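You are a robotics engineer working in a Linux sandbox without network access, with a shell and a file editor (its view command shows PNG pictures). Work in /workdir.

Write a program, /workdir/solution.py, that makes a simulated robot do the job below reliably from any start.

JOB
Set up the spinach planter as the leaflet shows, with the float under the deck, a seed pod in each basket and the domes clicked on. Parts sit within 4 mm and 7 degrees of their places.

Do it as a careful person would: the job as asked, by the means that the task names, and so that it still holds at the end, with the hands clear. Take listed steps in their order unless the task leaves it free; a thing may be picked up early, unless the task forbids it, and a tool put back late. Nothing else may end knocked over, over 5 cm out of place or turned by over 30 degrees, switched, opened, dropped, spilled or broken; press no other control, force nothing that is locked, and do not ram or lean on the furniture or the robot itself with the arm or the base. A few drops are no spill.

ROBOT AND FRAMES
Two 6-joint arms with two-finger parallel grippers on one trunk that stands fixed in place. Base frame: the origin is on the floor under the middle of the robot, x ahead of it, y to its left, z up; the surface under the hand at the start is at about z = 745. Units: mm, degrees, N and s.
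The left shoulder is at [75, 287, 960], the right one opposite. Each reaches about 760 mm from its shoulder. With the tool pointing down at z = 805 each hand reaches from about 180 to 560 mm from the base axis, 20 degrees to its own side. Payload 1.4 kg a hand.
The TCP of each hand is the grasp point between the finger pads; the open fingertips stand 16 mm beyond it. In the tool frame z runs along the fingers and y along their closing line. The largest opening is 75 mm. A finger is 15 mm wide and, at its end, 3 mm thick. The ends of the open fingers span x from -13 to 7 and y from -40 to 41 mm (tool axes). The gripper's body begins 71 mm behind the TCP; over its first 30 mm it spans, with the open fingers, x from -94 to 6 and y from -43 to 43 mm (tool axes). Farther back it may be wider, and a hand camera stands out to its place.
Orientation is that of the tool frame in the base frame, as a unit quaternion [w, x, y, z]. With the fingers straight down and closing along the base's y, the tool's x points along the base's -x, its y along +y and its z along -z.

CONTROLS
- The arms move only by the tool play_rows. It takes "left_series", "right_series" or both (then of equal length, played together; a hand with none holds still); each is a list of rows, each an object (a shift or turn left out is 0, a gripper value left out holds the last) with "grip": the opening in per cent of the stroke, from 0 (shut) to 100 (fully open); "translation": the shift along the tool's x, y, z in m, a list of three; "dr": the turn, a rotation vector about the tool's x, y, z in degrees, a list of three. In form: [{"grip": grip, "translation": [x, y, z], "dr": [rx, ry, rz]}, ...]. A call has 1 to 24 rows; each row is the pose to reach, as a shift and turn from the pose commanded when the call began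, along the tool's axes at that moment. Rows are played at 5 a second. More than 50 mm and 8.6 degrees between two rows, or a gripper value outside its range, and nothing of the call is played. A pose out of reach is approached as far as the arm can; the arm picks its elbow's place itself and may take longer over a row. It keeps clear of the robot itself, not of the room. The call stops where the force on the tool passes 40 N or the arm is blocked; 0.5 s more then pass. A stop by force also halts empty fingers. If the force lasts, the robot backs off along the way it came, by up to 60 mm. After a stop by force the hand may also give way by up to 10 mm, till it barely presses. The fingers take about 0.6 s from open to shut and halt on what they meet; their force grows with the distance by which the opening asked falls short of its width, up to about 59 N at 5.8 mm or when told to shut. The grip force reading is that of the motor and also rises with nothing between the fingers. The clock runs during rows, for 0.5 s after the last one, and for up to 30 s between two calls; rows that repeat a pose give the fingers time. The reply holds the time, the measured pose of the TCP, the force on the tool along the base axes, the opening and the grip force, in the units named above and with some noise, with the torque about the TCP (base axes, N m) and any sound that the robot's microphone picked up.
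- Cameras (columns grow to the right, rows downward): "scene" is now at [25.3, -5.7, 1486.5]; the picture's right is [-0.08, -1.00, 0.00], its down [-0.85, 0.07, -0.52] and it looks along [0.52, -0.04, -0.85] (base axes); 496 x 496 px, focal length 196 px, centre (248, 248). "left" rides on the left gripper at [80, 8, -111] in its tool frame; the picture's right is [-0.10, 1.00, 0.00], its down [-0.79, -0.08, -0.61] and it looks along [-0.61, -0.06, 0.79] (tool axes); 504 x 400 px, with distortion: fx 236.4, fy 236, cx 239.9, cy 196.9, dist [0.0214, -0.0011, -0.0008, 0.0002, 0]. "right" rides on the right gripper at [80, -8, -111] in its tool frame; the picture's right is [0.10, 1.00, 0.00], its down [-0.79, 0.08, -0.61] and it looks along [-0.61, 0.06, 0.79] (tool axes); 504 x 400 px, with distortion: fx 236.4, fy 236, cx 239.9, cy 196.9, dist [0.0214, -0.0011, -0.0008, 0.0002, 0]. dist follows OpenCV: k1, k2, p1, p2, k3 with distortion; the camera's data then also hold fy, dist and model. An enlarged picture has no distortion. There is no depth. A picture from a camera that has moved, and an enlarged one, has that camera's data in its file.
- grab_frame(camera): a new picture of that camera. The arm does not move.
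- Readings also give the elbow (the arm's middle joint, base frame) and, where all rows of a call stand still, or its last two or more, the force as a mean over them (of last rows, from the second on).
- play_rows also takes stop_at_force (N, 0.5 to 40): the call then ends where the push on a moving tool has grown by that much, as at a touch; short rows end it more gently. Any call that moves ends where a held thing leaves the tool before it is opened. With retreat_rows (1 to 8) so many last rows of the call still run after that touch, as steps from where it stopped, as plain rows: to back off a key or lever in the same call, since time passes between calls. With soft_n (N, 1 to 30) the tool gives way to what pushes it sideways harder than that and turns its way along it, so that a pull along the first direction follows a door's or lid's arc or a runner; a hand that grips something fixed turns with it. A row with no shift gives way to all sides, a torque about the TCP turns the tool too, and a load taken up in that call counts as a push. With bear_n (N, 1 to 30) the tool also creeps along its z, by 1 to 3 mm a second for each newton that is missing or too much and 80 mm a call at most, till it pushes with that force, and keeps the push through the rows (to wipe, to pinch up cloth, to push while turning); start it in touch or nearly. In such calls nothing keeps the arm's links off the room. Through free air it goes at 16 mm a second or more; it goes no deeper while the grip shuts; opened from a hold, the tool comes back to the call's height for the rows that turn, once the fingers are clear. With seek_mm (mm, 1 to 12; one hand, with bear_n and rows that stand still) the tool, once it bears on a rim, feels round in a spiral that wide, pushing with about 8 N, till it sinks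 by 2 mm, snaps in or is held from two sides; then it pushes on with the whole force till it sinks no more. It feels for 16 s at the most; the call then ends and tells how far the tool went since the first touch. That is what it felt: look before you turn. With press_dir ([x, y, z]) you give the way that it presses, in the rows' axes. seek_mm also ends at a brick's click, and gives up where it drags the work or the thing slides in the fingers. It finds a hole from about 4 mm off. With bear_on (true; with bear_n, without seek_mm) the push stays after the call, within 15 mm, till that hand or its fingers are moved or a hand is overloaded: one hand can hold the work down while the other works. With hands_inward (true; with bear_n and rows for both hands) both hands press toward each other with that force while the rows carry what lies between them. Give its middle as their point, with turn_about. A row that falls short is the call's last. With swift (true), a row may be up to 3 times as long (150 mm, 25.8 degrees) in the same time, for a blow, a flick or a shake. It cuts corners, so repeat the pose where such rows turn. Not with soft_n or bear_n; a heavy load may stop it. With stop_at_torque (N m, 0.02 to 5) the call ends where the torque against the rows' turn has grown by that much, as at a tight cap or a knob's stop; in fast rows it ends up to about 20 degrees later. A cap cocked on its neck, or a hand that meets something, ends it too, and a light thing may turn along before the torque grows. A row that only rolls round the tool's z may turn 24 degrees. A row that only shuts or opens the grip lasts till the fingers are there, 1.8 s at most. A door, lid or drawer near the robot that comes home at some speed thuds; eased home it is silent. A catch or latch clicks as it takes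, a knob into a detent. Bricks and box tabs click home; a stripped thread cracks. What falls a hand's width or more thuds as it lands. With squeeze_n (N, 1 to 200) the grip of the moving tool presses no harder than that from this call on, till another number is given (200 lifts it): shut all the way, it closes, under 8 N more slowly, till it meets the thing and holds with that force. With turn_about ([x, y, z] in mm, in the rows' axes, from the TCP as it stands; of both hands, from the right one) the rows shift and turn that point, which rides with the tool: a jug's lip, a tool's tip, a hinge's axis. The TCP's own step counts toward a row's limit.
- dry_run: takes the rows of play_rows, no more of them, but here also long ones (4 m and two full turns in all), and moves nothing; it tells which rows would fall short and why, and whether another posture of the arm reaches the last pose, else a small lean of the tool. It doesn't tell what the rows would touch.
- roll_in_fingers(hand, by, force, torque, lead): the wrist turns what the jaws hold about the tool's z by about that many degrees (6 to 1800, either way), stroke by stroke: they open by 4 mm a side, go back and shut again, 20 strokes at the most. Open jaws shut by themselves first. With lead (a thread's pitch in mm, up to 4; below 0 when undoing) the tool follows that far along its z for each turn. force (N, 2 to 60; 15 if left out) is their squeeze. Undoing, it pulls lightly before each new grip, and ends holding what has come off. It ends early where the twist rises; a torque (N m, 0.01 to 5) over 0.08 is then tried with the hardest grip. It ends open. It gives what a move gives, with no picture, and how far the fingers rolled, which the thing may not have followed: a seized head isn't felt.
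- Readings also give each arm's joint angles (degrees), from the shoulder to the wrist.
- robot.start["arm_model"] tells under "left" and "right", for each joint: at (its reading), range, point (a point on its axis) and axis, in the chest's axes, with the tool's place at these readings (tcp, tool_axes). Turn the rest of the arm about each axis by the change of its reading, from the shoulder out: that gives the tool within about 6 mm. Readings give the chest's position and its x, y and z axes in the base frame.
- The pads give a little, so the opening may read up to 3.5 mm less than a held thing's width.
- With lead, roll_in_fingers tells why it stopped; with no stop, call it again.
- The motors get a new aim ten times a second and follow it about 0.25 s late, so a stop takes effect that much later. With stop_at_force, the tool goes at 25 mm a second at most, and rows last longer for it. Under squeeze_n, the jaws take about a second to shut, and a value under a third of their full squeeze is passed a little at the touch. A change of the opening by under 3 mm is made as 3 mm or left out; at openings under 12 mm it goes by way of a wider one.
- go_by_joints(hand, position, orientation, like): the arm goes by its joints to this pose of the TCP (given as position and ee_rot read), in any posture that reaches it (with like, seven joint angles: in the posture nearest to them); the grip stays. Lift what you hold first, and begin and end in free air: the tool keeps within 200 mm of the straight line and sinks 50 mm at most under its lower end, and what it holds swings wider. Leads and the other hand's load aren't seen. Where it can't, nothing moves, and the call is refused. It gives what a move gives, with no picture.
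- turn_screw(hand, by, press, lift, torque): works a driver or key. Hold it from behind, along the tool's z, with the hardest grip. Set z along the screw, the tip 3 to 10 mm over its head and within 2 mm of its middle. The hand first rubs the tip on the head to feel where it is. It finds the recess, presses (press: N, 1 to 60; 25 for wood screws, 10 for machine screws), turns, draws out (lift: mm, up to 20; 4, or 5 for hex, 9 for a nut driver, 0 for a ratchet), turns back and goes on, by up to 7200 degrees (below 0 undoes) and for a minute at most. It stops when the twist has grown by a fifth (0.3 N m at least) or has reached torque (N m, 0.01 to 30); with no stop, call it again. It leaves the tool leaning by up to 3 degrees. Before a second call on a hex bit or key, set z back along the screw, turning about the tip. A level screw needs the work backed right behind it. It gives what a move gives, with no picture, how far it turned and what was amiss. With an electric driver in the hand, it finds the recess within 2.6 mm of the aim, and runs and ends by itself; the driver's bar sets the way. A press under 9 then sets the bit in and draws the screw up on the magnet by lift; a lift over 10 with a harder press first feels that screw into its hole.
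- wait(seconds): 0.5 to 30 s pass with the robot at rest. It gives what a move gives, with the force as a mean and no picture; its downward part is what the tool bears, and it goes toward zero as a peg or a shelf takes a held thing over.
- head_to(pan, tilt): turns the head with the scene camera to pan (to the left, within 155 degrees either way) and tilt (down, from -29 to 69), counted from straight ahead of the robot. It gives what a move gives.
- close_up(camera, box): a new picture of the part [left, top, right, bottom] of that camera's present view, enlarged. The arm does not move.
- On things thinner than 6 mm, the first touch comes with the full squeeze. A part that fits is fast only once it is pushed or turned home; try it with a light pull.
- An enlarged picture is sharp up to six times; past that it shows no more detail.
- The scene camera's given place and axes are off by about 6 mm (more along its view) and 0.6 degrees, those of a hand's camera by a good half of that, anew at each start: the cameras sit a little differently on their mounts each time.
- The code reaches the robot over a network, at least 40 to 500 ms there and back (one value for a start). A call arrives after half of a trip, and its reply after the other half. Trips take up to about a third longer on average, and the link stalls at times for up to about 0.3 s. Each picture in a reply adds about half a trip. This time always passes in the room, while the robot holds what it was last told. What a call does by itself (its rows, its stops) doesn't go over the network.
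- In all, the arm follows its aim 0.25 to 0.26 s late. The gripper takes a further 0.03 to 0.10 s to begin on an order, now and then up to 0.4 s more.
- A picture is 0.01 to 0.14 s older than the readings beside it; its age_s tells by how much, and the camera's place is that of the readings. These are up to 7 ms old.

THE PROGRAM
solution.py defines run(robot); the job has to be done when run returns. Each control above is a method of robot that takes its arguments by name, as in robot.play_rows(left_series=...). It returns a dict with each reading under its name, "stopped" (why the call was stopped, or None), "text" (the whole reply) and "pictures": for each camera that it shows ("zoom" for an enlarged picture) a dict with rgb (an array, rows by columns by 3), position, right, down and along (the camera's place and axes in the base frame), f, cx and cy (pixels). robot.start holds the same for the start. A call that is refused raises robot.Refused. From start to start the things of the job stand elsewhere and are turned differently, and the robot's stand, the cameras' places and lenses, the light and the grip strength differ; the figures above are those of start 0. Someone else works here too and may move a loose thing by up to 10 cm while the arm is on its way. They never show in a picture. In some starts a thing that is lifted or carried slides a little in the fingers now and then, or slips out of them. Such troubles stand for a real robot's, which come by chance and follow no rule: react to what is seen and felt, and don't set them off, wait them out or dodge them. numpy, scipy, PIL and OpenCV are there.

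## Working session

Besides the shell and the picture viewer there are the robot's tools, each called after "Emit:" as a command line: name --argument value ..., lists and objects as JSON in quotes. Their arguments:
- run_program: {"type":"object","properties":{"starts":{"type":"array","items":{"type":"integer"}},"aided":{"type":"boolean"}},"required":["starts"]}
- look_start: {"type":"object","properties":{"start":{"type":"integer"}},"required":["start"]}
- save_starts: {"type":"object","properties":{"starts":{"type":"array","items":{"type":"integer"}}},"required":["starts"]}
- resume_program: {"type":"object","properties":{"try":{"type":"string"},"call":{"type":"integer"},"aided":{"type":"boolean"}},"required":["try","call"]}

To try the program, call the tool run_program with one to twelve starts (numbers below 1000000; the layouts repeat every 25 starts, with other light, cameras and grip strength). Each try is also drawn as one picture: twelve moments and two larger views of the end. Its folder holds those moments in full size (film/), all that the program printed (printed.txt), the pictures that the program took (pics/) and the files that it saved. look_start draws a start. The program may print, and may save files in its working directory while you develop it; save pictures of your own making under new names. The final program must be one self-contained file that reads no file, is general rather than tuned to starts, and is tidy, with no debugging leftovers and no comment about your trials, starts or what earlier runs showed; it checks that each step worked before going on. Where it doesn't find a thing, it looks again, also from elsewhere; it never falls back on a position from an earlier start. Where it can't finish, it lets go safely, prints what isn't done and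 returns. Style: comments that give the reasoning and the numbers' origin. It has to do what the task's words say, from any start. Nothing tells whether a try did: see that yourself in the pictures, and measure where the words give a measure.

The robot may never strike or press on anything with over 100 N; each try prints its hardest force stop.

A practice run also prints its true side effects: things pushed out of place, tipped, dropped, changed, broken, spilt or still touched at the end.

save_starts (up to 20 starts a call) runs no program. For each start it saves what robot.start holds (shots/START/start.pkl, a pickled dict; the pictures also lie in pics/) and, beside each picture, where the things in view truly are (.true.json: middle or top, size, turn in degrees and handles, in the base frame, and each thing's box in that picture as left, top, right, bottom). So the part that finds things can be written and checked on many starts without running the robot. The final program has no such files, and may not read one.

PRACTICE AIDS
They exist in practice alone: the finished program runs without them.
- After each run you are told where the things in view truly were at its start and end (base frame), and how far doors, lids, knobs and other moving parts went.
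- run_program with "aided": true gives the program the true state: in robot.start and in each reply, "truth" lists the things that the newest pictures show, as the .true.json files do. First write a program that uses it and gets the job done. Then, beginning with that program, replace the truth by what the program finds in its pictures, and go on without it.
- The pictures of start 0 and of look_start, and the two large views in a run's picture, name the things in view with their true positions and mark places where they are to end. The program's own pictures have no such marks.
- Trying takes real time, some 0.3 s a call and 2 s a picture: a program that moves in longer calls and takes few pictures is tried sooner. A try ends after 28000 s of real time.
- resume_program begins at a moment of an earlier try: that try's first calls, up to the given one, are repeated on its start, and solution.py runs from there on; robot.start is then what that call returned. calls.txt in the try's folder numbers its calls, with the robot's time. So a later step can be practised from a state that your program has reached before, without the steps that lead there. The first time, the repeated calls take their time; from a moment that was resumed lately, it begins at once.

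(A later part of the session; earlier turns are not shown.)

```bash
cd /workdir && cat src/70_job.py
```

```text
# ---------------------------------------------------------------------------
# The job
# ---------------------------------------------------------------------------
# Where the parts' undersides end, above the tank's.
FLOOR_Z, LEDGE_Z, BASKET_Z, POD_Z, DOME_Z, POST_Z, BAR_Z = 4.0, 62.0, 38.0, 42.0, 87.0, 20.0, 200.0
ATTEMPTS = 10
# After a part has caught on a rim it is aimed anew, then off to each side in turn, in shares of its play.
DITHER = 0.8 * np.array([(0, 0, 0), (0, 0, 0), (1, 0, 0), (-1, 0, 0), (0, 1, 0), (0, -1, 0)])


class Caught(Trouble):
    """A part did not go down into its seat."""


class Job:
    def __init__(self, robot):
        self.arms = {hand: Arm(robot, hand) for hand in HANDS}
        self.robot, self.scene = robot, None
        self.origin = None  # the pose from which the last part was taken
        self.letdowns = []  # the spots at which picking has failed

    # -- getting about ------------------------------------------------------
    def travel(self, arm, goal, opening=None, margin=22, park_other=True):
        """Take an arm to these joint angles by a clear route, the other arm out of the way."""
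        other = self.arms[OTHER[arm.hand]]
        if park_other:
            self.park(other)
        if not arm.aim_known:
            arm.take_aim()
        way = route(arm, goal, max(opening or 0, arm.opening), self.scene.room(more=other.solids() + other.burden()), margin)
        note("route", arm.hand, len(way), [forward(arm.hand, q)[:3, 3].round() for q in way[1:]]) if arm.held else 0  # dev
        arm.follow(arm.paced(way, 30 if arm.held else 40), opening)

    def park(self, arm):
        if abs(arm.q - PARK[arm.hand]).max() > 3:
            self.travel(arm, PARK[arm.hand], margin=35, park_other=False)

    def take_stock(self, seat=None):
        for arm in self.arms.values():
            self.park(arm)
        return self.scene.survey(seat)

    # -- getting to know the scene and the arms -----------------------------
    def prepare(self):
        for arm in self.arms.values():
            arm.follow(arm.paced([arm.q, PARK[arm.hand]], 40))
        self.scene = Scene(self.robot)
        for arm in self.arms.values():
            for _ in range(3):
                if self.calibrate(arm):
                    break
            else:
                raise Trouble(f"the {arm.hand} hand's camera does not show the tank")

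    def calibrate(self, arm):
        """Look at the tank from the postures that tell most about the arm's errors, and fit those."""
        scene, tank = self.scene, self.scene.tank
        decks = [thing for thing in scene.loose if thing.shape is DECK]
        target = Group([(TANK, np.eye(4))] + [(DECK, inv(tank) @ deck.pose) for deck in decks])
        middle, room, postures = apply(tank, (40, 0, 50)), scene.room(), []
        arm.forget()
        for roll, side, lean, distance in product((-100, -50, 0, 50, 100), (-30, 0, 30), (-40, -20, 0, 20), (260, 340)):
            R = turn(Z * heading(middle - BASE[arm.hand])) @ turn(vec(side, lean, 0)) @ tool_axes(roll)
            q = inverse(arm.hand, pose(middle - R @ (arm.mount[:3, 3] + distance * unit(vec(-0.25, 0, 1))), R))
            if slack(q) > 3 and room.gaps(arm.balls(q, 75)).min() > 45:
                postures.append((q, arm.sensitivity(q, arm.camera(q), tank)[0] / vec(0.6, 0.6, 0.6, 0.15, 0.15, 0.15)[:, None]))
        for _ in range(min(11, len(postures))):
            gains = [np.linalg.slogdet(np.eye(6) + J @ arm.covariance @ J.T)[1] - 0.004 * abs(q - arm.q).max() for q, J in postures]
            self.travel(arm, postures.pop(int(np.argmax(gains)))[0], 75, margin=45)
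            view, starts = arm.look(), [tank]
            if len(arm.sightings) < 3:
                rolled = [pose(view.eye, turn(view.pose[:3, 2] * roll)) @ shifted(tank, -view.eye) for roll in range(-8, 9, 2)]
                starts = [T for T, _ in sorted((slide(view, target, T, 40, 2) for T in rolled), key=lambda s: -s[1])[:3]]
            prior = np.linalg.inv(4 * arm.doubt(view.angles, tank))
            fit = max((Fit(view, target, tank, prior, T, (8, 6, 4, 2.5, 2, 2)) for T in starts), key=lambda f: f.count)
            note("calib", arm.hand, fit.count, round(fit.support, 2), round(fit.weakest, 2), gap(tank, fit.pose))  # dev
            if fit.support > 0.7:
                arm.learn(view, fit, tank)
            if len(arm.sightings) == 7:
                break
        # All this is void if someone has moved the tank or the deck meanwhile.
        self.take_stock()
        moves = [gap(tank, scene.tank)] + [gap(deck.pose, scene.last_seen[DECK]) for deck in decks]
        note(arm.errors, moves)  # dev
        return len(arm.sightings) >= 5 and all(norm(move[:3]) < 1.5 for move in moves)

    # -- looking ------------------------------------------------------------
    def find_again(self, arm, thing):
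        """The part as the hand camera shows it now; its neighbours are listed anew as well."""
        scene, shape = self.scene, thing.shape
        if shape in (DECK, BAR, POST):
            view = arm.look()
            view.blockers = scene.solids(without=[thing])
            prior = spread((8, 8, 1.5), (0.5, 1, 2)) if shape is not POST else spread((1.5, 1.5, 1), (2, 2, 1))
            fit = Fit(view, shape, thing.pose, prior, reaches=(8, 6, 4, 2.5, 2))
            found = [(Thing(shape, fit.pose), fit.support + 0.1)] * (fit.weakest > 0.35)
            note("again", shape.name, round(fit.support, 2), round(fit.weakest, 2), fit.count, gap(thing.pose, fit.pose))  # dev
        else:
            view = arm.look(thing.middle + corners((-60, -60, 0), (60, 60, 1)), 0)
            found = scene.search(view)
        same = [t for t, quality in found if t.shape is shape and norm(t.middle - thing.middle) < 25 and quality > 0.55]
        keep("again", view, shape, same[0].pose if same else thing.pose, arm)  # dev
        note("again", [(round(q, 2), off_truth(t.shape, t.pose)) for t, q in found])  # dev
        if not same:
            raise Trouble(f"the {shape.name} is not where it was seen")
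        scene.loose.remove(thing)
        for neighbour in [t for t, quality in found if quality > 0.8] + same[:1]:
            scene.merge(neighbour)
        return same[0]

    def still_there(self, arm, thing):
        """A last look from close by, as someone may have moved the part."""
        view = arm.look(thing.points if thing.shape not in (DECK, BAR, POST) else None)
        view.blockers = self.scene.solids(without=[thing])
        fit = Fit(view, thing.shape, thing.pose, spread(1.5, 1.5 if thing.shape is not POST else 0.5), reaches=(8, 5, 3, 2))
        keep("close", view, thing.shape, fit.pose, arm)  # dev
        note("close", round(fit.support, 2), round(fit.weakest, 2), fit.count, round(fit.surprise, 1), gap(thing.pose, fit.pose), off_truth(thing.shape, fit.pose))  # dev
        if fit.support < 0.45:
            raise Trouble(f"the {thing.shape.name} is no longer under the hand")

    def see_held(self, arm, view, error):
        """Refit the held part's pose in the fingers; `error` is how well the view knows the tool, in mm.

        Mostly the part is where it was gripped, and the picture adds little. It is taken to have
        slid or swung only if its edges fit clearly better so.
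        """
        shape, tool = arm.held.shape, arm.tool
        expected, axes = tool @ arm.held.pose, np.kron(np.eye(2), tool[:3, :3])
        still = axes @ arm.held_doubt @ axes.T + np.linalg.inv(spread(error, error / 5))
        slid = still + np.linalg.inv(spread_about(tool @ pose(PAD), expected, (5, 1, 5), (3, 8, 3)))
        fit = Fit(view, shape, expected, np.linalg.inv(still), reaches=(5, 3, 2, 2))
        other = Fit(view, shape, expected, np.linalg.inv(slid), reaches=(14, 10, 6, 4, 2.5, 2))
        note("held", round(fit.support, 2), round(fit.weakest, 2), fit.count, round(fit.surprise, 1), gap(expected, fit.pose), "slid", round(other.support, 2), round(other.weakest, 2), gap(expected, other.pose), off_truth(shape, fit.pose))  # dev
        if other.support > fit.support + 0.1 or other.weakest > fit.weakest + 0.25 or fit.surprise > 25:
            fit = other
        keep("held", view, shape, fit.pose, arm)  # dev
        if fit.support > 0.5:
            seen = fit.seen @ np.linalg.inv(np.eye(6) + UNMODELLED @ fit.seen)
            arm.held, arm.held_doubt = Thing(shape, inv(tool) @ fit.pose), axes.T @ np.linalg.inv(fit.prior + seen) @ axes

    def glance_at_held(self, arm):
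        """By the hand's own camera. Only the edges that show against the wood are trusted."""
        view = arm.look(apply(arm.tool, arm.held.points))
        view.fingers += self.scene.solids() if arm.held.shape not in (DECK, BAR) else []
        self.see_held(arm, view, 0.3)

    def oversee(self, arm):
        """By the scene camera: how far the tank has been moved, and where a long part is beside it."""
        view = self.scene.tank_view(np.vstack([solid.points for solid in arm.burden()] + [arm.tool[:3, 3]]))
        view.blockers = arm.solids() + arm.burden()
        moved = self.scene.find_tank(view)
        if arm.held and arm.held.shape in (DECK, BAR, POST):
            view.blockers, view.fingers = self.scene.assembly()[len(TANK.solids):] + [s.at(self.scene.tank) for s in TANK.walls], arm.solids()
            self.see_held(arm, view, 0.7)
        return moved

    # -- picking ------------------------------------------------------------
    def plan(self, seat, things, gently=True):
        """The best (arm, thing, grasp, stance) for bringing one of these things to a seat.

        If there is none, the fingers may push the small parts beside it out of their way.
        """
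        scene, grasps, best, limit = self.scene, grasps_of(seat.shape), None, np.inf
        small = [] if gently else [thing for thing in scene.loose if thing.shape in (BASKET, POD, DOME)]
        places = {hand: placing(arm, seat, scene.tank, grasps, scene.room()) for hand, arm in self.arms.items()}
        picks = [(arm, thing, picking(arm, thing, grasps, scene.room(without=small + [thing])))
                 for arm in self.arms.values() for thing in things]
        for arm, thing, pick in picks:
            limit, i = best_grasp(pick, places[arm.hand], limit)
            if i is not None:
                best = arm, thing, grasps[i], pick.best(i)
        # A part that lies the wrong way up for both hands is passed from one to the other.
        for arm, thing, pick in picks if isinstance(seat.shape, Lathe) and limit > 14 else ():
            own = np.array([g.cost for g in grasps]) / 2 + 8
            order = [i for i in np.argsort(own + pick.bounds.min(1))[:30] if own[i] + pick.best(i).cost < limit]
            for i in sorted(order, key=lambda i: own[i] + pick.best(i).cost)[:4]:
                for cost, _ in second_grasps(grasps[i], places[OTHER[arm.hand]])[:1]:
                    if own[i] + pick.best(i).cost + cost < limit:
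                        limit, best = own[i] + pick.best(i).cost + cost, (arm, thing, grasps[i], pick.best(i))
        if best is None and gently:
            return self.plan(seat, things, False)
        if best is None:
            raise Trouble(f"no way to bring a {seat.shape.name} to its place")
        note("plan", best[0].hand, round(limit, 1), best[1].middle, "tilt", round(angle(best[1].pose[:3, 2], Z)), "q", best[0].roughly(best[3].tool).round(), best[3].opening, "hold", apply(best[2].pose, PAD), round(angle(best[2].pose[:3, 2], -Z)))  # dev
        return best

    def candidates(self, shape):
        """The parts of one kind that have let the hand down least often."""
        things = [thing for thing in self.scene.loose if thing.shape is shape]
        counts = [sum(norm(spot - thing.middle) < 15 for spot in self.letdowns) for thing in things]
        if not things or min(counts) >= 3:
            self.sweep(shape)
            things = [thing for thing in self.scene.loose if thing.shape is shape]
            counts = [sum(norm(spot - thing.middle) < 15 for spot in self.letdowns) for thing in things]
        if not things:
            raise Trouble(f"no {shape.name} is in sight")
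        return [thing for thing, count in zip(things, counts) if count == min(counts)]

    def sweep(self, shape):
        """Look for a part with the hand cameras, from all over the bench."""
        scene, known = self.scene, [thing.middle for thing in self.scene.loose]
        for arm in self.arms.values() if isinstance(shape, Lathe) else ():
            for x, y in ((280, 470), (430, 470), (430, 250), (280, 250), (280, 30), (430, 30)):
                at = vec(x, y * SIDE[arm.hand], 950)
                q = arm.roughly(pose(at, tool_axes(heading(at - BASE[arm.hand]), 5)))
                if slack(q) > 2 and scene.room().gaps(arm.balls(q, 75)).min() > 20:
                    self.travel(arm, q, 75)
                    new = [thing for thing, quality in scene.search(arm.look())
                           if quality > 0.6 and all(norm(thing.middle - middle) > 22 for middle in known)]
                    for thing in new:
                        scene.merge(thing)
                    if any(thing.shape is shape for thing in new):
                        return

    def pick(self, seat):
        shape = seat.shape
        arm, thing, grasp, stance = self.plan(seat, self.candidates(shape))
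        self.letdowns.append(thing.middle)
        # The hand camera is best at placing the part from close to the posture in which it is taken.
        for _ in range(3):
            self.travel(arm, arm.solve(backed(stance.tool, STANDOFF)), stance.opening)
            arm, thing, grasp, stance = self.plan(seat, [self.find_again(arm, thing)])
            step = gap(arm.tool, backed(stance.tool, STANDOFF))
            if norm(step[:3]) < 20 and norm(step[3:]) < 18:
                break
        else:
            self.travel(arm, arm.solve(backed(stance.tool, STANDOFF)), stance.opening)
        arm.glide(backed(stance.tool, STANDOFF - 10), backed(stance.tool, 32), grip=stance.opening)
        self.still_there(arm, thing)
        self.take(arm, shape, grasp, stance.tool)
        self.origin = thing.pose
        self.scene.loose.remove(thing)
        arm.glide(shifted(stance.tool, rise_of(thing, self.scene.room()) * Z), speed=8)
        self.letdowns.pop()
        return arm

    def take(self, arm, shape, grasp, tool):
        """Go in and shut the fingers on a part for which `tool` is the right pose."""
        arm.glide(tool, speed=8)
        note("reach", gap(tool @ pose(PAD), arm.tool @ pose(PAD)))  # dev
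        if norm(apply(arm.tool, PAD) - apply(tool, PAD)) > 8:
            raise Trouble(f"the fingers met something on their way to the {shape.name}")
        arm.settle(tool, PAD, vec(2, 2, 1.5, 2, 2, 1 if shape in (DECK, BAR) else 2), 3)
        arm.grip(0, squeeze_n=shape.squeeze)
        note("grip", gap(tool @ pose(PAD), arm.tool @ pose(PAD)), "width", arm.opening, round(grasp.width))  # dev
        if not -6 < arm.opening - grasp.width < 4:
            raise Trouble(f"the fingers closed to {arm.opening:.0f} mm on the {shape.name}")
        # The pads centre the part between them and square it; along their faces it stays as it stood.
        off = gap(pose(PAD), inv(arm.tool) @ tool @ pose(PAD)) * (1, 0, 1, 0, 1, 0)
        arm.held = Thing(shape, nudged(pose(PAD), off) @ pose(-PAD) @ inv(grasp.pose))
        arm.held_doubt = np.linalg.inv(spread_about(pose(PAD), arm.held.pose, (1, 0.5, 1), (1, 1.5, 1)))

    def hand_over(self, giver, seat):
        """Pass the held part to the other hand, over the board behind the tank."""
        scene, taker, shape = self.scene, self.arms[OTHER[giver.hand]], seat.shape
        place = placing(taker, seat, scene.tank, grasps_of(shape), scene.room())
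        first = Grasp(inv(giver.held.pose), giver.opening, 0)
        tool, grasp = meeting(giver, taker, second_grasps(first, place), scene.room(), apply(scene.tank, (110, 0, 180)))
        self.travel(giver, giver.solve(tool))
        self.glance_at_held(giver)
        tool = giver.tool @ giver.held.pose @ grasp.pose
        note("meet", tool[:3, 3], giver.q, taker.solve(tool), "hold", apply(grasp.pose, PAD), round(angle(grasp.pose[:3, 2], -Z)))  # dev
        self.travel(taker, taker.solve(backed(tool, STANDOFF)), grasp.width + 18, park_other=False)
        taker.glide(backed(tool, 30))
        self.take(taker, shape, grasp, tool)
        taker.held_doubt = 4 * taker.held_doubt
        giver.held = None
        giver.grip(first.width + 14)
        giver.glide(backed(giver.tool, 50))
        self.park(giver)
        return taker

    # -- placing ------------------------------------------------------------
    def orient(self, arm, seat):
        """Choose which way the held part is to face in its seat, as round ones may face any way.

        Returns the height and the opening at which to let go, or None if the hand cannot get there.
        """
        scene, held = self.scene, arm.held
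        stance = placing(arm, seat, scene.tank, [Grasp(inv(held.pose), arm.opening + 1, 0)], scene.room()).best(0)
        if stance.tool is None:
            return None
        T = inv(scene.tank @ seat.pose) @ stance.tool @ held.pose
        arm.held = Thing(held.shape, held.pose @ pose(R=T[:3, :3].T))
        return T[2, 3], stance.opening

    def tool_for(self, arm, T):
        """The tool's pose that puts the held part at T in the tank's frame."""
        return self.scene.tank @ T @ inv(arm.held.pose)

    def lookout(self, arm, seat):
        """A posture beside the seat at which the held part shows against wood; rather behind the tank,
        where a part that slips out stays on the bench."""
        options, room, assembly = [], self.scene.room(), self.scene.assembly()
        for aside, up in product((60, 80, 105, -60, -80, 0), (HOVER, HOVER + 20)):
            tool = self.tool_for(arm, shifted(seat.gates[0], (aside, 0, up)))
            q = arm.roughly(tool)
            if slack(q) > 2 and room.gaps(arm.balls(q, arm.opening)).min() > 10:
                eye, points = apply(tool, arm.mount[:3, 3]), apply(tool @ arm.held.pose, arm.held.shape.balls[:, :3])
                behind = np.any([solid.hides(eye, 3 * points - 2 * eye) for solid in assembly], 0).mean()
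                options.append((4 * behind + abs(aside) / 100 + (aside < 0) + up / 50 + strain(q) / 2, tool))
        return arm.solve(min(options, key=lambda o: o[0])[1] if options else self.tool_for(arm, shifted(seat.gates[0], HOVER * Z)))

    def miss(self, arm, T):
        """By how much the ends of the held part lie beside and above where pose T has them."""
        ends = arm.held.shape.ends
        off = apply(inv(self.scene.tank) @ arm.tool @ arm.held.pose, ends) - apply(T, ends)
        return np.hypot(off[:, 0], off[:, 1]).max(), off[:, 2].max()

    def lower(self, arm, T):
        """The soft arm stops short where the part catches; a long part swings in the fingers instead."""
        arm.glide(self.tool_for(arm, T), speed=6)
        if arm.held.shape in (DECK, BAR):
            self.oversee(arm)
        note("lower", np.round(self.miss(arm, T), 1), arm.reply[arm.hand + "_force"], off_truth(arm.held.shape, arm.tool @ arm.held.pose))  # dev
        if self.miss(arm, T)[1] > 5:
            raise Caught(f"the {arm.held.shape.name} stopped {self.miss(arm, T)[1]:.0f} mm short")

    def line_up(self, arm, seat, gate):
        long = seat.shape in (DECK, BAR)
        tolerance = vec(seat.play / 2, seat.play / 2, 2, 0.6 if long else 1, 1, 0.3 if long else 5)
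        for _ in range(3):
            arm.settle(self.tool_for(arm, gate), arm.held.pose[:3, 3], tolerance)
            moved = self.oversee(arm)
            note("lined", np.round(self.miss(arm, gate), 1), round(moved, 1))  # dev
            if moved > 8:
                raise Trouble("the tank has been moved")
            if self.miss(arm, gate)[0] < 0.7 * seat.play:
                return

    def place(self, arm, seat, aside):
        if not self.orient(arm, seat):
            if not isinstance(seat.shape, Lathe):
                raise Trouble(f"the {seat.shape.name} sits askew in the fingers")
            arm = self.hand_over(arm, seat)
            self.orient(arm, seat)
        self.travel(arm, self.lookout(arm, seat))
        self.glance_at_held(arm)
        self.oversee(arm)
        way = self.orient(arm, seat)
        if not way:
            raise Trouble(f"the {seat.shape.name} sits askew in the fingers")
        note("place", "q", arm.q.round(), way)  # dev
        gates = [shifted(gate, aside) for gate in seat.gates]
        self.travel(arm, arm.solve(self.tool_for(arm, shifted(gates[0], HOVER * Z))), margin=8)
        arm.glide(self.tool_for(arm, gates[0]), speed=8)
        self.line_up(arm, seat, gates[0])
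        for above, gate in zip(gates, gates[1:]):
            self.lower(arm, shifted(above, (gate - above)[2, 3] * Z))
            self.line_up(arm, seat, gate)
        self.lower(arm, shifted(gates[-1], ((seat.pose - gates[-1])[2, 3] + way[0]) * Z))
        self.let_go(arm, way[1])
        return arm

    def let_go(self, arm, opening):
        arm.held = None
        arm.grip(opening)
        arm.glide(backed(arm.tool, STANDOFF))

    def click_home(self, seat):
        """Press a dome down with shut fingertips till it clicks. That takes about 15 N."""
        scene, top = self.scene, seat.shape.height * Z
        # At a lean of 10 degrees the push runs through the wrist's axis. The lower corner of the tips touches.
        tips = [grasp_at(top, tool_axes(0, lean), 0, abs(lean - 10) / 15, TIP) for lean in range(5, 41, 5)]
        room = scene.room()
        choices = [(tip.cost + stances.best(i).cost, arm, stances.best(i).tool) for arm in self.arms.values()
                   for stances in [Stances(arm, DOME, scene.tank @ seat.pose, tips, room, 20, [(3, 0, 0)])] for i, tip in enumerate(tips)]
        _, arm, tool = min(choices, key=lambda choice: choice[0])
        if tool is None:
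            raise Trouble("no way to press the dome")
        tool = inv(scene.tank) @ shifted(tool, -3 * Z)
        self.travel(arm, arm.solve(scene.tank @ shifted(tool, 25 * Z)), 0)
        if self.oversee(arm) > 8:
            raise Trouble("the tank has been moved")
        tool, clicks = scene.tank @ tool, arm.clicks
        arm.glide(shifted(tool, 6 * Z), speed=8)
        arm.settle(shifted(tool, 6 * Z), TIP, vec(1.5, 1.5, 2, 3, 3, 5))
        arm.glide(shifted(tool, -4 * Z), speed=5)
        note("touch", arm.hand, arm.q.round(), gap(tool @ pose(TIP), arm.tool @ pose(TIP)))  # dev
        q = arm.solve(shifted(tool, -2 * Z))
        for forces in ((4, 8, 12, 15), (18,), (21,), (24,), (27,)):
            arm.follow([q] * len(forces), push=forces)
            note("push", forces[-1], gap(tool @ pose(TIP), arm.tool @ pose(TIP)), arm.reply[arm.hand + "_force"], off_truth(seat.shape, scene.tank @ seat.pose))  # dev
            if arm.clicks > clicks:
                break
        arm.follow([q] * 3, push=np.array([2, 1, 0]) * forces[-1] / 3, rest=0)
        arm.glide(shifted(tool, 25 * Z))
        return arm.clicks > clicks

    # -- when things go wrong -----------------------------------------------
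    def draw_back(self):
        """Free the hands: empty ones back along the fingers, one that holds a part upwards."""
        for arm in sorted(self.arms.values(), key=lambda arm: bool(arm.held)):
            if abs(arm.q - PARK[arm.hand]).max() > 3:
                if not arm.held and arm.opening > 3 and arm.reply[arm.hand + "_gripper_force"] > 4:
                    arm.grip(arm.opening + 14)
                up = rise_of(Thing(arm.held.shape, arm.tool @ arm.held.pose), self.scene.room()) if arm.held else 0
                goals = [shifted(arm.tool, up * Z)] * bool(up) + [backed(arm.tool, mm) for mm in (50, 25)]
                for goal in [goal for goal in goals if slack(arm.roughly(goal)) > 0][:1]:
                    arm.glide(goal, speed=8)

    def put_down(self, arm):
        """Set the held part back where it came from, or on the nearest free spot of the board."""
        scene, shape, room = self.scene, arm.held.shape, self.scene.room()
        axes = [self.origin[:3, :3]] if shape in (DECK, BAR) else [
            turn(Z * yaw) @ turn(Y * tilt) for tilt in POSTURES[shape][shape is POST:] for yaw in range(0, 360, 45 if tilt % 180 else 360)]
        spots = apply(scene.board.pose, [(x, y, 0) for x in range(-90, 131, 55) for y in range(-330, 331, 55)])
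        poses = [pose(spot - R @ shape.middle * (1, 1, 0) - (shape.balls[:, :3] @ R[2] - shape.balls[:, 3]).min() * Z, R)
                 for spot in sorted(spots, key=lambda spot: norm(spot - self.origin[:3, 3])) for R in axes]
        for T in [self.origin] + poses:
            if room.gaps(balls_at(T, shape.balls))[2:].min() > (2 if T is self.origin else 25):
                spot = Seat(shape, inv(scene.tank) @ T, [inv(scene.tank) @ shifted(T, 15 * Z)], 5, (2, 5, 8))
                way = self.orient(arm, spot)
                if way:
                    self.travel(arm, arm.solve(self.tool_for(arm, shifted(spot.gates[0], HOVER * Z))))
                    arm.glide(self.tool_for(arm, shifted(spot.pose, way[0] * Z)), speed=6)
                    return self.let_go(arm, way[1])
        raise Trouble(f"no free spot for the {shape.name}")

    # -- the leaflet's steps ------------------------------------------------
    def seats(self):
        """The seats in the leaflet's order. Each is worked out from how the parts before it have come to sit."""
        def seat(shape, T, heights, play, drops):
            return Seat(shape, T, [shifted(T, height * Z) for height in heights], play, drops)

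        def fitted(shape):
            return [thing.pose for thing in self.scene.fitted if thing.shape is shape]

        yield seat(FLOAT, pose((0, FLOAT_Y, FLOOR_Z)), (70, 16), 2.5, (2, 4, 7))
        # The deck goes over the float's rod first, wherever that stands, and then into the tank's rim.
        rod = apply(fitted(FLOAT)[0], FLOAT.height * Z) - FLOAT_Y * Y
        gates = [pose(rod + 4 * Z), pose((0, 0, TANK_HEIGHT + 4))]
        yield Seat(DECK, pose(LEDGE_Z * Z), gates, 1.4, (2, 4, 6))
        # Each arm fills the row from its far end, so that it need not reach over what is there.
        holes = [level(fitted(DECK)[0] @ pose(y * Y), 0) for y in HOLES_Y]
        for T in holes[::-1]:
            yield seat(BASKET, shifted(T, BASKET_Z * Z), (44,), 4, (3, 5, 7, 9))
        for T in holes[::-1]:
            yield seat(POD, shifted(T, POD_Z * Z), (55,), 4, (4, 7, 10, 13, 17, 22))
        for T in holes:
            yield seat(DOME, shifted(T, DOME_Z * Z), (22, 10), 2, (1, 3))
        for y in (SOCKET_Y, -SOCKET_Y):
            yield seat(POST, pose((0, y, POST_Z)), (55,), 1.5, (2, 5))
        left, right = (apply(T, POST.height * Z) for T in fitted(POST))
        yield seat(BAR, pose((left + right) / 2 * (1, 1, 0) + BAR_Z * Z, turn(Z * (heading(left - right) - 90))), (25,), 1.5, (5,))

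    def carrier(self):
        return next((arm for arm in self.arms.values() if arm.held), None)

    def fill(self, seat):
        """Bring a part into its seat and see that it is there, taking what happens as it comes."""
        caught, failures = 0, 0
        for _ in range(ATTEMPTS):
            try:
                if self.carrier() and failures >= 4:
                    self.put_down(self.carrier())
                else:
                    self.place(self.carrier() or self.pick(seat), seat, seat.play * DITHER[caught % len(DITHER)])
                    if seat.shape is DOME and not self.click_home(seat):
                        raise Trouble("the dome did not click")
            except Trouble as trouble:
                print(f"{trouble}; trying again")
                caught, failures = caught + isinstance(trouble, Caught), failures + 1
                self.draw_back()
            if not self.carrier():
                failures = 0
                if self.take_stock(seat):
                    return
        raise Trouble(f"a {seat.shape.name} is still not in its place")


def run(robot):
    job = Job(robot)
    dev_start(job) or job.prepare()
    for k, seat in enumerate(job.seats()):
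        if dev_skip(job, k, seat):  # dev
            continue  # dev
        job.fill(seat)
        dev_after(job, k, seat)  # dev
    print("done")
```

```bash
cd /workdir && cat src/10_geometry.py src/20_vision.py
```

```text
from collections import namedtuple
from copy import copy
from functools import lru_cache
from itertools import combinations, product

import cv2
import numpy as np
from scipy.linalg import eigh
from scipy.spatial import ConvexHull
from scipy.spatial.distance import cdist
from scipy.spatial.transform import Rotation

# ---------------------------------------------------------------------------
# Rigid geometry. A pose is a 4 x 4 matrix; lengths are mm, angles degrees.
# ---------------------------------------------------------------------------
X, Y, Z = np.eye(3)
HANDS = ("left", "right")
OTHER = {"left": "right", "right": "left"}
SIDE = {"left": 1.0, "right": -1.0}


def vec(*values):
    return np.array(values, float)


def norm(v):
    return float(np.linalg.norm(v))


def unit(v):
    return np.asarray(v, float) / max(norm(v), 1e-12)


def turn(rotvec):
    """Rotation matrix of a rotation vector in degrees."""
    return cv2.Rodrigues(np.radians(np.asarray(rotvec, float)))[0]


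def rotvec(R):
    return Rotation.from_matrix(R[:3, :3]).as_rotvec(degrees=True)


def angle(a, b):
    return float(np.degrees(np.arctan2(norm(np.cross(a, b)), np.dot(a, b))))


def swing(a, b):
    """The least rotation that takes direction a to direction b."""
    axis = np.cross(a, b)
    if norm(axis) < 1e-9:
        axis = np.cross(a, X if abs(a[0]) < 0.9 else Y)
    return turn(unit(axis) * angle(a, b))


def pose(p=(0, 0, 0), R=None):
    T = np.eye(4)
    T[:3, 3] = p
    if R is not None:
        T[:3, :3] = R
    return T


def inv(T):
    return pose(-T[:3, :3].T @ T[:3, 3], T[:3, :3].T)


def apply(T, points):
    return np.asarray(points, float) @ T[:3, :3].T + T[:3, 3]


def shifted(T, d):
    T = T.copy()
    T[..., :3, 3] += d
    return T


def backed(T, mm):
    """A tool pose drawn back along its fingers."""
    return shifted(T, -mm * T[..., :3, 2])


def nudged(T, step):
    """T shifted by step[:3] and turned about its own origin by step[3:], in base axes."""
    return pose(T[:3, 3] + step[:3], turn(step[3:]) @ T[:3, :3])


def gap(A, B):
    """The step that nudges pose A to pose B."""
    return np.r_[B[:3, 3] - A[:3, 3], rotvec(B[:3, :3] @ A[:3, :3].T)]


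def heading(v):
    return float(np.degrees(np.arctan2(v[1], v[0])))


def tool_axes(yaw, lean=0.0):
    """Fingers down, then leant about their closing line so that they point towards `yaw`."""
    return turn(Z * yaw) @ turn(Y * -lean) @ np.diag([-1.0, 1.0, -1.0])


# ---------------------------------------------------------------------------
# Arm kinematics, read off robot.start["arm_model"]. Both arms are described
# alike by six angles: base yaw, shoulder, elbow, wrist pitch, wrist yaw, roll.
# ---------------------------------------------------------------------------
BASE = {hand: vec(60, 300 * SIDE[hand], 960) for hand in HANDS}
SHOULDER_OUT, UPPER_ARM = 20.0, 264.0
FOREARM, FOREARM_BEND = float(np.hypot(245, 60)), float(np.degrees(np.arctan2(60, 245)))
WRIST, HAND_LENGTH, TCP_OFFSET = 74.0, 166.3, 44.0
LOWEST = vec(-140, -80, 16, -88, -88, -118)
HIGHEST = vec(140, 118, 175, 88, 88, 118)


def links(hand, q):
    """The frames after each of the six joints, and last the tool's pose."""
    frames = [pose(BASE[hand], turn(Z * q[0]))]
    for offset, spin in (((SHOULDER_OUT, 0, 0), Y * q[1]), ((0, 0, UPPER_ARM), Y * q[2]),
                         ((-60, 0, 245), Y * q[3]), ((0, 0, WRIST), X * q[4]),
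                         ((0, 0, 0), Z * q[5]), ((TCP_OFFSET, 0, HAND_LENGTH), Z * 0)):
        frames.append(frames[-1] @ pose(offset, turn(spin)))
    return frames


def forward(hand, q):
    return links(hand, q)[-1]


def inverse(hand, T):
    """The joint angles (elbow up) for one tool pose or an array of them; NaN where the arm is too short."""
    wrist = T[..., :3, 3] - TCP_OFFSET * T[..., :3, 0] - HAND_LENGTH * T[..., :3, 2] - BASE[hand]
    yaw = np.arctan2(wrist[..., 1], wrist[..., 0])
    c, s = np.cos(yaw)[..., None], np.sin(yaw)[..., None]
    ahead, aside = c * T[..., 0, :3] + s * T[..., 1, :3], c * T[..., 1, :3] - s * T[..., 0, :3]
    pitch = np.arctan2(ahead[..., 2], T[..., 2, 2]) % (2 * np.pi)
    out = np.hypot(wrist[..., 0], wrist[..., 1]) - SHOULDER_OUT - WRIST * np.sin(pitch)
    up = wrist[..., 2] - WRIST * np.cos(pitch)
    c = (out ** 2 + up ** 2 - UPPER_ARM ** 2 - FOREARM ** 2) / (2 * UPPER_ARM * FOREARM)
    bend = np.arccos(np.where(abs(c) <= 1, c, np.nan))
    shoulder = np.arctan2(out, up) - np.arctan2(FOREARM * np.sin(bend), UPPER_ARM + FOREARM * c)
    elbow = bend + np.radians(FOREARM_BEND)
    side, roll = -np.arcsin(np.clip(aside[..., 2], -1, 1)), np.arctan2(aside[..., 0], aside[..., 1])
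    return np.degrees(np.stack([yaw, shoulder, elbow, pitch - shoulder - elbow, side, roll], -1))


def slack(q):
    """How many degrees the nearest joint is from the end of its range."""
    return np.nan_to_num(np.minimum(q - LOWEST, HIGHEST - q).min(-1), nan=-99.0)


def tool_of(reply, hand):
    w, x, y, z = reply[hand + "_ee_rot"]
    return pose(reply[hand + "_position"], Rotation.from_quat([x, y, z, w]).as_matrix())


# ---------------------------------------------------------------------------
# Pictures, and the fitting of a known shape to the edges in them
# ---------------------------------------------------------------------------
class View:
    """One picture with its lens and the pose of its camera."""

    def __init__(self, picture):
        self.rgb = picture["rgb"]
        self.smooth = cv2.GaussianBlur(self.rgb.astype(np.float32), (0, 0), 0.6)
        self.size = vec(self.rgb.shape[1], self.rgb.shape[0])
        self.f = vec(picture["f"], picture.get("fy", picture["f"]))
        self.centre = vec(picture["cx"], picture["cy"]) - 0.5  # to OpenCV's pixel centres
        self.dist = np.asarray(picture.get("dist", np.zeros(5)), float)
        u, _, vt = np.linalg.svd(np.column_stack([picture["right"], picture["down"], picture["along"]]))
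        self.given = pose(picture["position"], u @ vt)
        self.pose = self.given.copy()
        self.blockers = []  # solids that hide what lies behind them
        self.fingers = []   # solids against which no edge is trusted, before or behind

    @property
    def eye(self):
        return self.pose[:3, 3]

    def coarse(self, point, grain):
        """The same view, shrunk if need be so that a pixel is at least `grain` mm at a point."""
        shrink = int(4 * grain * self.scale(point)) / 4
        if shrink <= 1:
            return self
        view = copy(self)
        view.size = np.round(self.size / shrink)
        view.f, view.centre = self.f * view.size / self.size, (self.centre + 0.5) * view.size / self.size - 0.5
        view.smooth = cv2.GaussianBlur(cv2.resize(self.smooth, view.size.astype(int), interpolation=cv2.INTER_AREA), (0, 0), 0.6)
        return view

    def lens(self, points):
        """Pixels of points given in the camera's own frame."""
        p = points[..., :2] / np.maximum(points[..., 2:], 1.0)
        if self.dist.any():
            k1, k2, p1, p2, _ = self.dist
            x, y = np.clip(p[..., 0], -2, 2), np.clip(p[..., 1], -2, 2)
            r2 = x * x + y * y
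            s = 1 + k1 * r2 + k2 * r2 * r2
            p = np.stack([x * s + 2 * p1 * x * y + p2 * (r2 + 2 * x * x),
                          y * s + p1 * (r2 + 2 * y * y) + 2 * p2 * x * y], -1)
        return p * self.f + self.centre

    def project(self, points):
        return self.lens(apply(inv(self.pose), points))

    def ray(self, pixel):
        p = (np.asarray(pixel, float) - self.centre) / self.f
        p = p / (1 + self.dist[0] * (p * p).sum(-1, keepdims=True))
        d = np.concatenate([p, np.ones_like(p[..., :1])], -1) @ self.pose[:3, :3].T
        return d / np.linalg.norm(d, axis=-1, keepdims=True)

    def on_plane(self, pixel, z):
        d = self.ray(pixel)
        return self.eye + d * ((z - self.eye[2]) / d[..., 2:])

    def within(self, pixels, margin=3):
        return ((pixels > margin) & (pixels < self.size - 1 - margin)).all(-1)

    def scale(self, point):
        """Pixels per mm at a point."""
        return self.f[0] / max((point - self.eye) @ self.pose[:3, 2], 20.0)

    def silhouette(self, solids, size=None, corner=0):
        """The pixels that some solids cover, in the whole picture or in a window of it."""
        mask = np.zeros((self.size if size is None else size)[::-1].astype(int), np.uint8)
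        for solid in solids:
            local = apply(inv(self.pose), solid.points)
            if local[:, 2].max() > 20:
                pixels = np.clip(self.lens(local) - corner, -4000, 4000)
                cv2.fillConvexPoly(mask, cv2.convexHull(np.round(8 * pixels).astype(np.int32)), 1, shift=3)
        return mask

    def colours(self, pixels):
        flat = pixels.reshape(len(pixels), -1, 2).astype(np.float32)
        out = cv2.remap(self.smooth, flat, None, cv2.INTER_LINEAR, borderMode=cv2.BORDER_REPLICATE)
        return out.reshape(pixels.shape[:-1] + (3,))


class Solid:
    """The convex hull of some points: used for hiding and for keeping clear."""

    def __init__(self, points, planes=None):
        self.points = np.asarray(points, float)
        self.planes = np.unique(ConvexHull(self.points).equations.round(4), axis=0) if planes is None else planes

    def at(self, T):
        normals = self.planes[:, :3] @ T[:3, :3].T
        return Solid(apply(T, self.points), np.column_stack([normals, self.planes[:, 3] - normals @ T[:3, 3]]))

    def hides(self, eye, points):
        start = self.planes[:, :3] @ eye + self.planes[:, 3]
        rate = (points - eye) @ self.planes[:, :3].T
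        t = -start / np.where(abs(rate) < 1e-9, 1e-9, rate)
        enters = np.where(rate < 0, t, 0.0).max(-1)
        leaves = np.where(rate >= 0, t, 1.0).min(-1)
        return (enters < leaves) & (enters < 1 - 1.5 / np.linalg.norm(points - eye, axis=-1))


def box(xs, ys, zs):
    return Solid(list(product(xs, ys, zs)))


class Room:
    """Solids that are to be kept clear of. What moves among them is described by balls (x, y, z, radius)."""

    def __init__(self, solids):
        self.planes = np.float32(np.vstack([solid.planes for solid in solids]))
        self.firsts = np.cumsum([0] + [len(solid.planes) for solid in solids[:-1]])

    def gaps(self, balls):
        """For each solid, its distance from the nearest ball."""
        heights = self.planes[:, :3] @ np.float32(balls[:, :3].T) + self.planes[:, 3:]
        return (np.maximum.reduceat(heights, self.firsts) - balls[:, 3]).min(1)


# A tone is a mix of log colours, so that the strength of the light drops out of a step in it.
# It is higher on the part's side of an edge than on the other side.
WHITE = vec(-0.5, 0.0, 1.5)   # white plastic has the blue that wood, deck and shadow lack
GREEN = vec(-2.0, 3.0, -1.0)
RED = vec(1.5, -1.5, 0.0)
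DARK = vec(-1.0, -0.3, 0.3)
PALE = vec(-2.5, 1.5, 1.0)    # a clear dome or steel, against the orange of the wood
ANY = vec(0, 0, 0)            # an edge whose brighter side is not known


def logs(rgb):
    return np.log(rgb + 12.0)


def strength(tones, inner, outer):
    """How well steps from one colour to another suit their edges' tones."""
    step, tones = logs(inner) - logs(outer), tones[:, None]
    return np.where(tones.any(-1), (step * tones).sum(-1), np.abs(step).mean(-1))


def edges(points, tangents, outward, tone, weight=1.0):
    """Edge samples as rows of: point, tangent, direction away from the part, tone, weight."""
    columns = [np.broadcast_to(c, (len(points), 3)) for c in (points, tangents, outward, tone)]
    return np.column_stack(columns + [np.full(len(points), weight)])


def line(a, b, outward, tone, step=6.0, weight=1.0):
    a, b = vec(*a), vec(*b)
    n = max(int(norm(b - a) / step), 2)
    return edges(a + (b - a) * ((np.arange(n) + 0.5) / n)[:, None], unit(b - a), outward, tone, weight)


def circle(centre, radius, tone, side=1.0, n=24, weight=1.0):
    """A level circle; side is 1 where the part lies inside it and -1 for a hole."""
    a = np.arange(n) * 2 * np.pi / n
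    out = np.column_stack([np.cos(a), np.sin(a), 0 * a])
    return edges(vec(*centre) + radius * out, np.cross(Z, out), side * out, tone, weight)


def rectangle(half_x, half_y, z, tone, side=1.0, trim=2.0):
    """Four level lines; the short ones are sampled more densely so that they count enough."""
    rows = []
    for s in (-1, 1):
        rows.append(line((s * half_x, trim - half_y, z), (s * half_x, half_y - trim, z), s * side * X, tone, 8))
        rows.append(line((trim - half_x, s * half_y, z), (half_x - trim, s * half_y, z), s * side * Y, tone, 4))
    return np.vstack(rows)


class Trace:
    """The edges of a shape at pose T that a view can show."""

    def __init__(self, view, shape, T):
        rows = shape.outline(apply(inv(T), view.eye))
        world = apply(T, rows[:, :3])
        local = apply(inv(view.pose), world)
        keep = view.within(view.lens(local)) & (local[:, 2] > 20)
        for solid in view.blockers:
            keep &= ~solid.hides(view.eye, world)
        for solid in view.fingers:
            keep &= ~solid.hides(view.eye, 3 * world - 2 * view.eye)
        rows, local = rows[keep], local[keep]
        R = view.pose[:3, :3].T @ T[:3, :3]
        self.view, self.points, self.tones, self.weights = view, rows[:, :3], rows[:, 9:12], rows[:, 12]
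        self.pixels = view.lens(local)
        along = view.lens(local + 0.5 * rows[:, 3:6] @ R.T) - self.pixels
        along /= np.maximum(np.linalg.norm(along, axis=1, keepdims=True), 1e-9)
        across = np.column_stack([-along[:, 1], along[:, 0]])
        out = view.lens(local + 0.5 * rows[:, 6:9] @ R.T) - self.pixels
        self.along, self.normals = along, across * np.sign((across * out).sum(1, keepdims=True) + 1e-12)

    def score(self, shifts, width=1.5):
        """The edges' mean contrast (-1 to 1) when the trace is moved by each of these pixel shifts."""
        at = self.pixels[:, None] + shifts
        off = width * self.normals[:, None]
        s = np.tanh(strength(self.tones, self.view.colours(at - off), self.view.colours(at + off)) / 0.4)
        return (self.weights @ (s * self.view.within(at, 1))) / max(self.weights.sum(), 1e-9)

    def search(self, reach):
        """For each edge sample, the offset to the best step along its normal and whether there is one."""
        s = np.arange(-reach - 2.5, reach + 2.6, 0.5)
        at = self.pixels[:, None] + s[:, None] * self.normals[:, None]
        rgb = sum(self.view.colours(at + k * self.along[:, None]) for k in (-1.0, 0.0, 1.0)) / 3
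        inner, outer, s = rgb[:, :-5], rgb[:, 5:], (s[:-5] + s[5:]) / 2
        steps = strength(self.tones, inner, outer)
        peak = np.zeros_like(steps, bool)
        peak[:, 2:-2] = (steps[:, 2:-2] >= steps[:, 1:-3]) & (steps[:, 2:-2] > steps[:, 3:-1])
        merit = peak * np.sqrt(np.maximum(steps, 0)) * np.exp(-0.5 * (s / (reach + 1)) ** 2)
        best = np.clip(merit.argmax(1), 2, len(s) - 3)
        i = np.arange(len(best))
        # The log tone picks the step; the plain colours place it, as blur mixes them evenly.
        change = ((inner - outer) * (inner - outer)[i, best][:, None]).sum(-1)
        near = best[:, None] + np.arange(-1, 2)
        top = near[i, change[i[:, None], near].argmax(1)]
        a, b, c = change[i, top - 1], change[i, top], change[i, top + 1]
        offset = s[top] + 0.5 * np.clip(0.5 * (c - a) / np.maximum(2 * b - a - c, 1e-6), -1, 1)
        return offset, (merit[i, best] > 0) & (steps[i, best] > 0.07)


def spread(mm, degrees):
    """The information matrix of a pose known to these standard deviations (numbers or triples)."""
    return np.diag(1 / np.r_[np.broadcast_to(mm, 3), np.broadcast_to(degrees, 3)].astype(float) ** 2)


def spread_about(pivot, T, mm, degrees):
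    """The same for pose T, where the deviations are those of the frame `pivot` along its own axes."""
    A = np.kron(np.eye(2), pivot[:3, :3].T)
    A[:3, 3:] = pivot[:3, :3].T @ np.radians(np.cross(np.eye(3), pivot[:3, 3] - T[:3, 3])).T
    return A.T @ spread(mm, degrees) @ A


class Fit:
    """The pose of a shape that best explains the edges in a view, near an expected pose.

    prior is the information matrix of `expected`. After the fit, `seen` is the information that
    the picture alone gave, `support` the share of the edges in view that were found, `weakest`
    that share for the worst direction (a long part that was moved lengthwise keeps its long
    edges), and `surprise` the squared distance from what was expected, in standard deviations.
    """

    def __init__(self, view, shape, expected, prior, start=None, reaches=(6, 4, 2.5, 2)):
        self.pose = T = expected if start is None else start
        view = view.coarse(T[:3, 3], shape.grain)
        self.prior, self.seen = prior, np.zeros((6, 6))
        self.count = self.support = self.weakest = self.surprise = 0
        # A seventh unknown widens the whole outline, as glare or an error of 0.1 mm in a size would.
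        held = np.pad(prior, (0, 1))
        held[6, 6] = 1 / (0.3 ** 2 + (0.1 * view.scale(T[:3, 3])) ** 2)
        for reach in reaches:
            trace = Trace(view, shape, T)
            if len(trace.points) < 6:
                return
            offset, found = trace.search(reach)
            arm = trace.points @ T[:3, :3].T
            J = ((view.project(T[:3, 3] + arm + 0.05 * np.eye(3)[:, None]) - trace.pixels) * trace.normals).sum(-1).T / 0.05
            J = np.column_stack([J, np.radians(np.cross(arm, J)), np.ones(len(J))])
            # Neighbouring samples err alike, so they count as 40 independent ones at most.
            weight = found * trace.weights * min(1.0, 40 / max(found @ trace.weights, 1)) / (0.3 + 0.1 * reach) ** 2
            step, pull = np.zeros(7), np.r_[gap(T, expected), 0]
            for width in (reach, reach / 2, reach / 3, reach / 3):
                w = weight / (1 + ((offset - J @ step) / width) ** 2) ** 2
                H = J.T @ (J * w[:, None])
                step = np.linalg.solve(H + held, J.T @ (w * offset) + held @ pull)
            T = nudged(T, step[:6])
        good = found & (abs(offset - J @ step) < 1.0)
        self.pose, self.count, self.support = T, int(good.sum()), float(trace.weights @ good / trace.weights.sum())
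        self.seen = H[:6, :6] - np.outer(H[6, :6], H[6, :6]) / (H + held)[6, 6]
        self.surprise = float((step - pull) @ held @ (step - pull))
        some, every = (J.T @ (J * w[:, None]) + held for w in (good * trace.weights, trace.weights))
        self.weakest = min(float(eigh(some, every, eigvals_only=True)[0]), self.support)


def slide(view, shape, T, radius, step=1.5):
    """T moved across the view to where its outline has the most contrast, and that contrast."""
    trace = Trace(view, shape, T)
    if len(trace.points) < 6:
        return T, 0.0
    k = np.arange(-int(radius / step), int(radius / step) + 1) * step
    shifts = np.array([(u, v) for u in k for v in k if np.hypot(u, v) <= radius])
    score = trace.score(shifts, max(1.5, step))
    best = (score - 0.05 * ((shifts / radius) ** 2).sum(1)).argmax()
    middle = trace.pixels.mean(0)
    R = swing(view.ray(middle), view.ray(middle + shifts[best]))
    return pose(view.eye + R @ (T[:3, 3] - view.eye), R @ T[:3, :3]), float(score[best])


def scan(view, shape, T, shifts):
    """The contrast of a shape's outline when it is moved from T by each of these 3-D shifts."""
    rows = shape.outline(apply(inv(T), view.eye))
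    inner, outer = (view.project(apply(T, rows[:, :3] + side * rows[:, 6:9])[:, None] + shifts) for side in (-2.5, 2.5))
    steps = strength(rows[:, 9:12], view.colours(inner), view.colours(outer))
    return (np.tanh(steps / 0.2) * view.within(outer)).mean(0)
```

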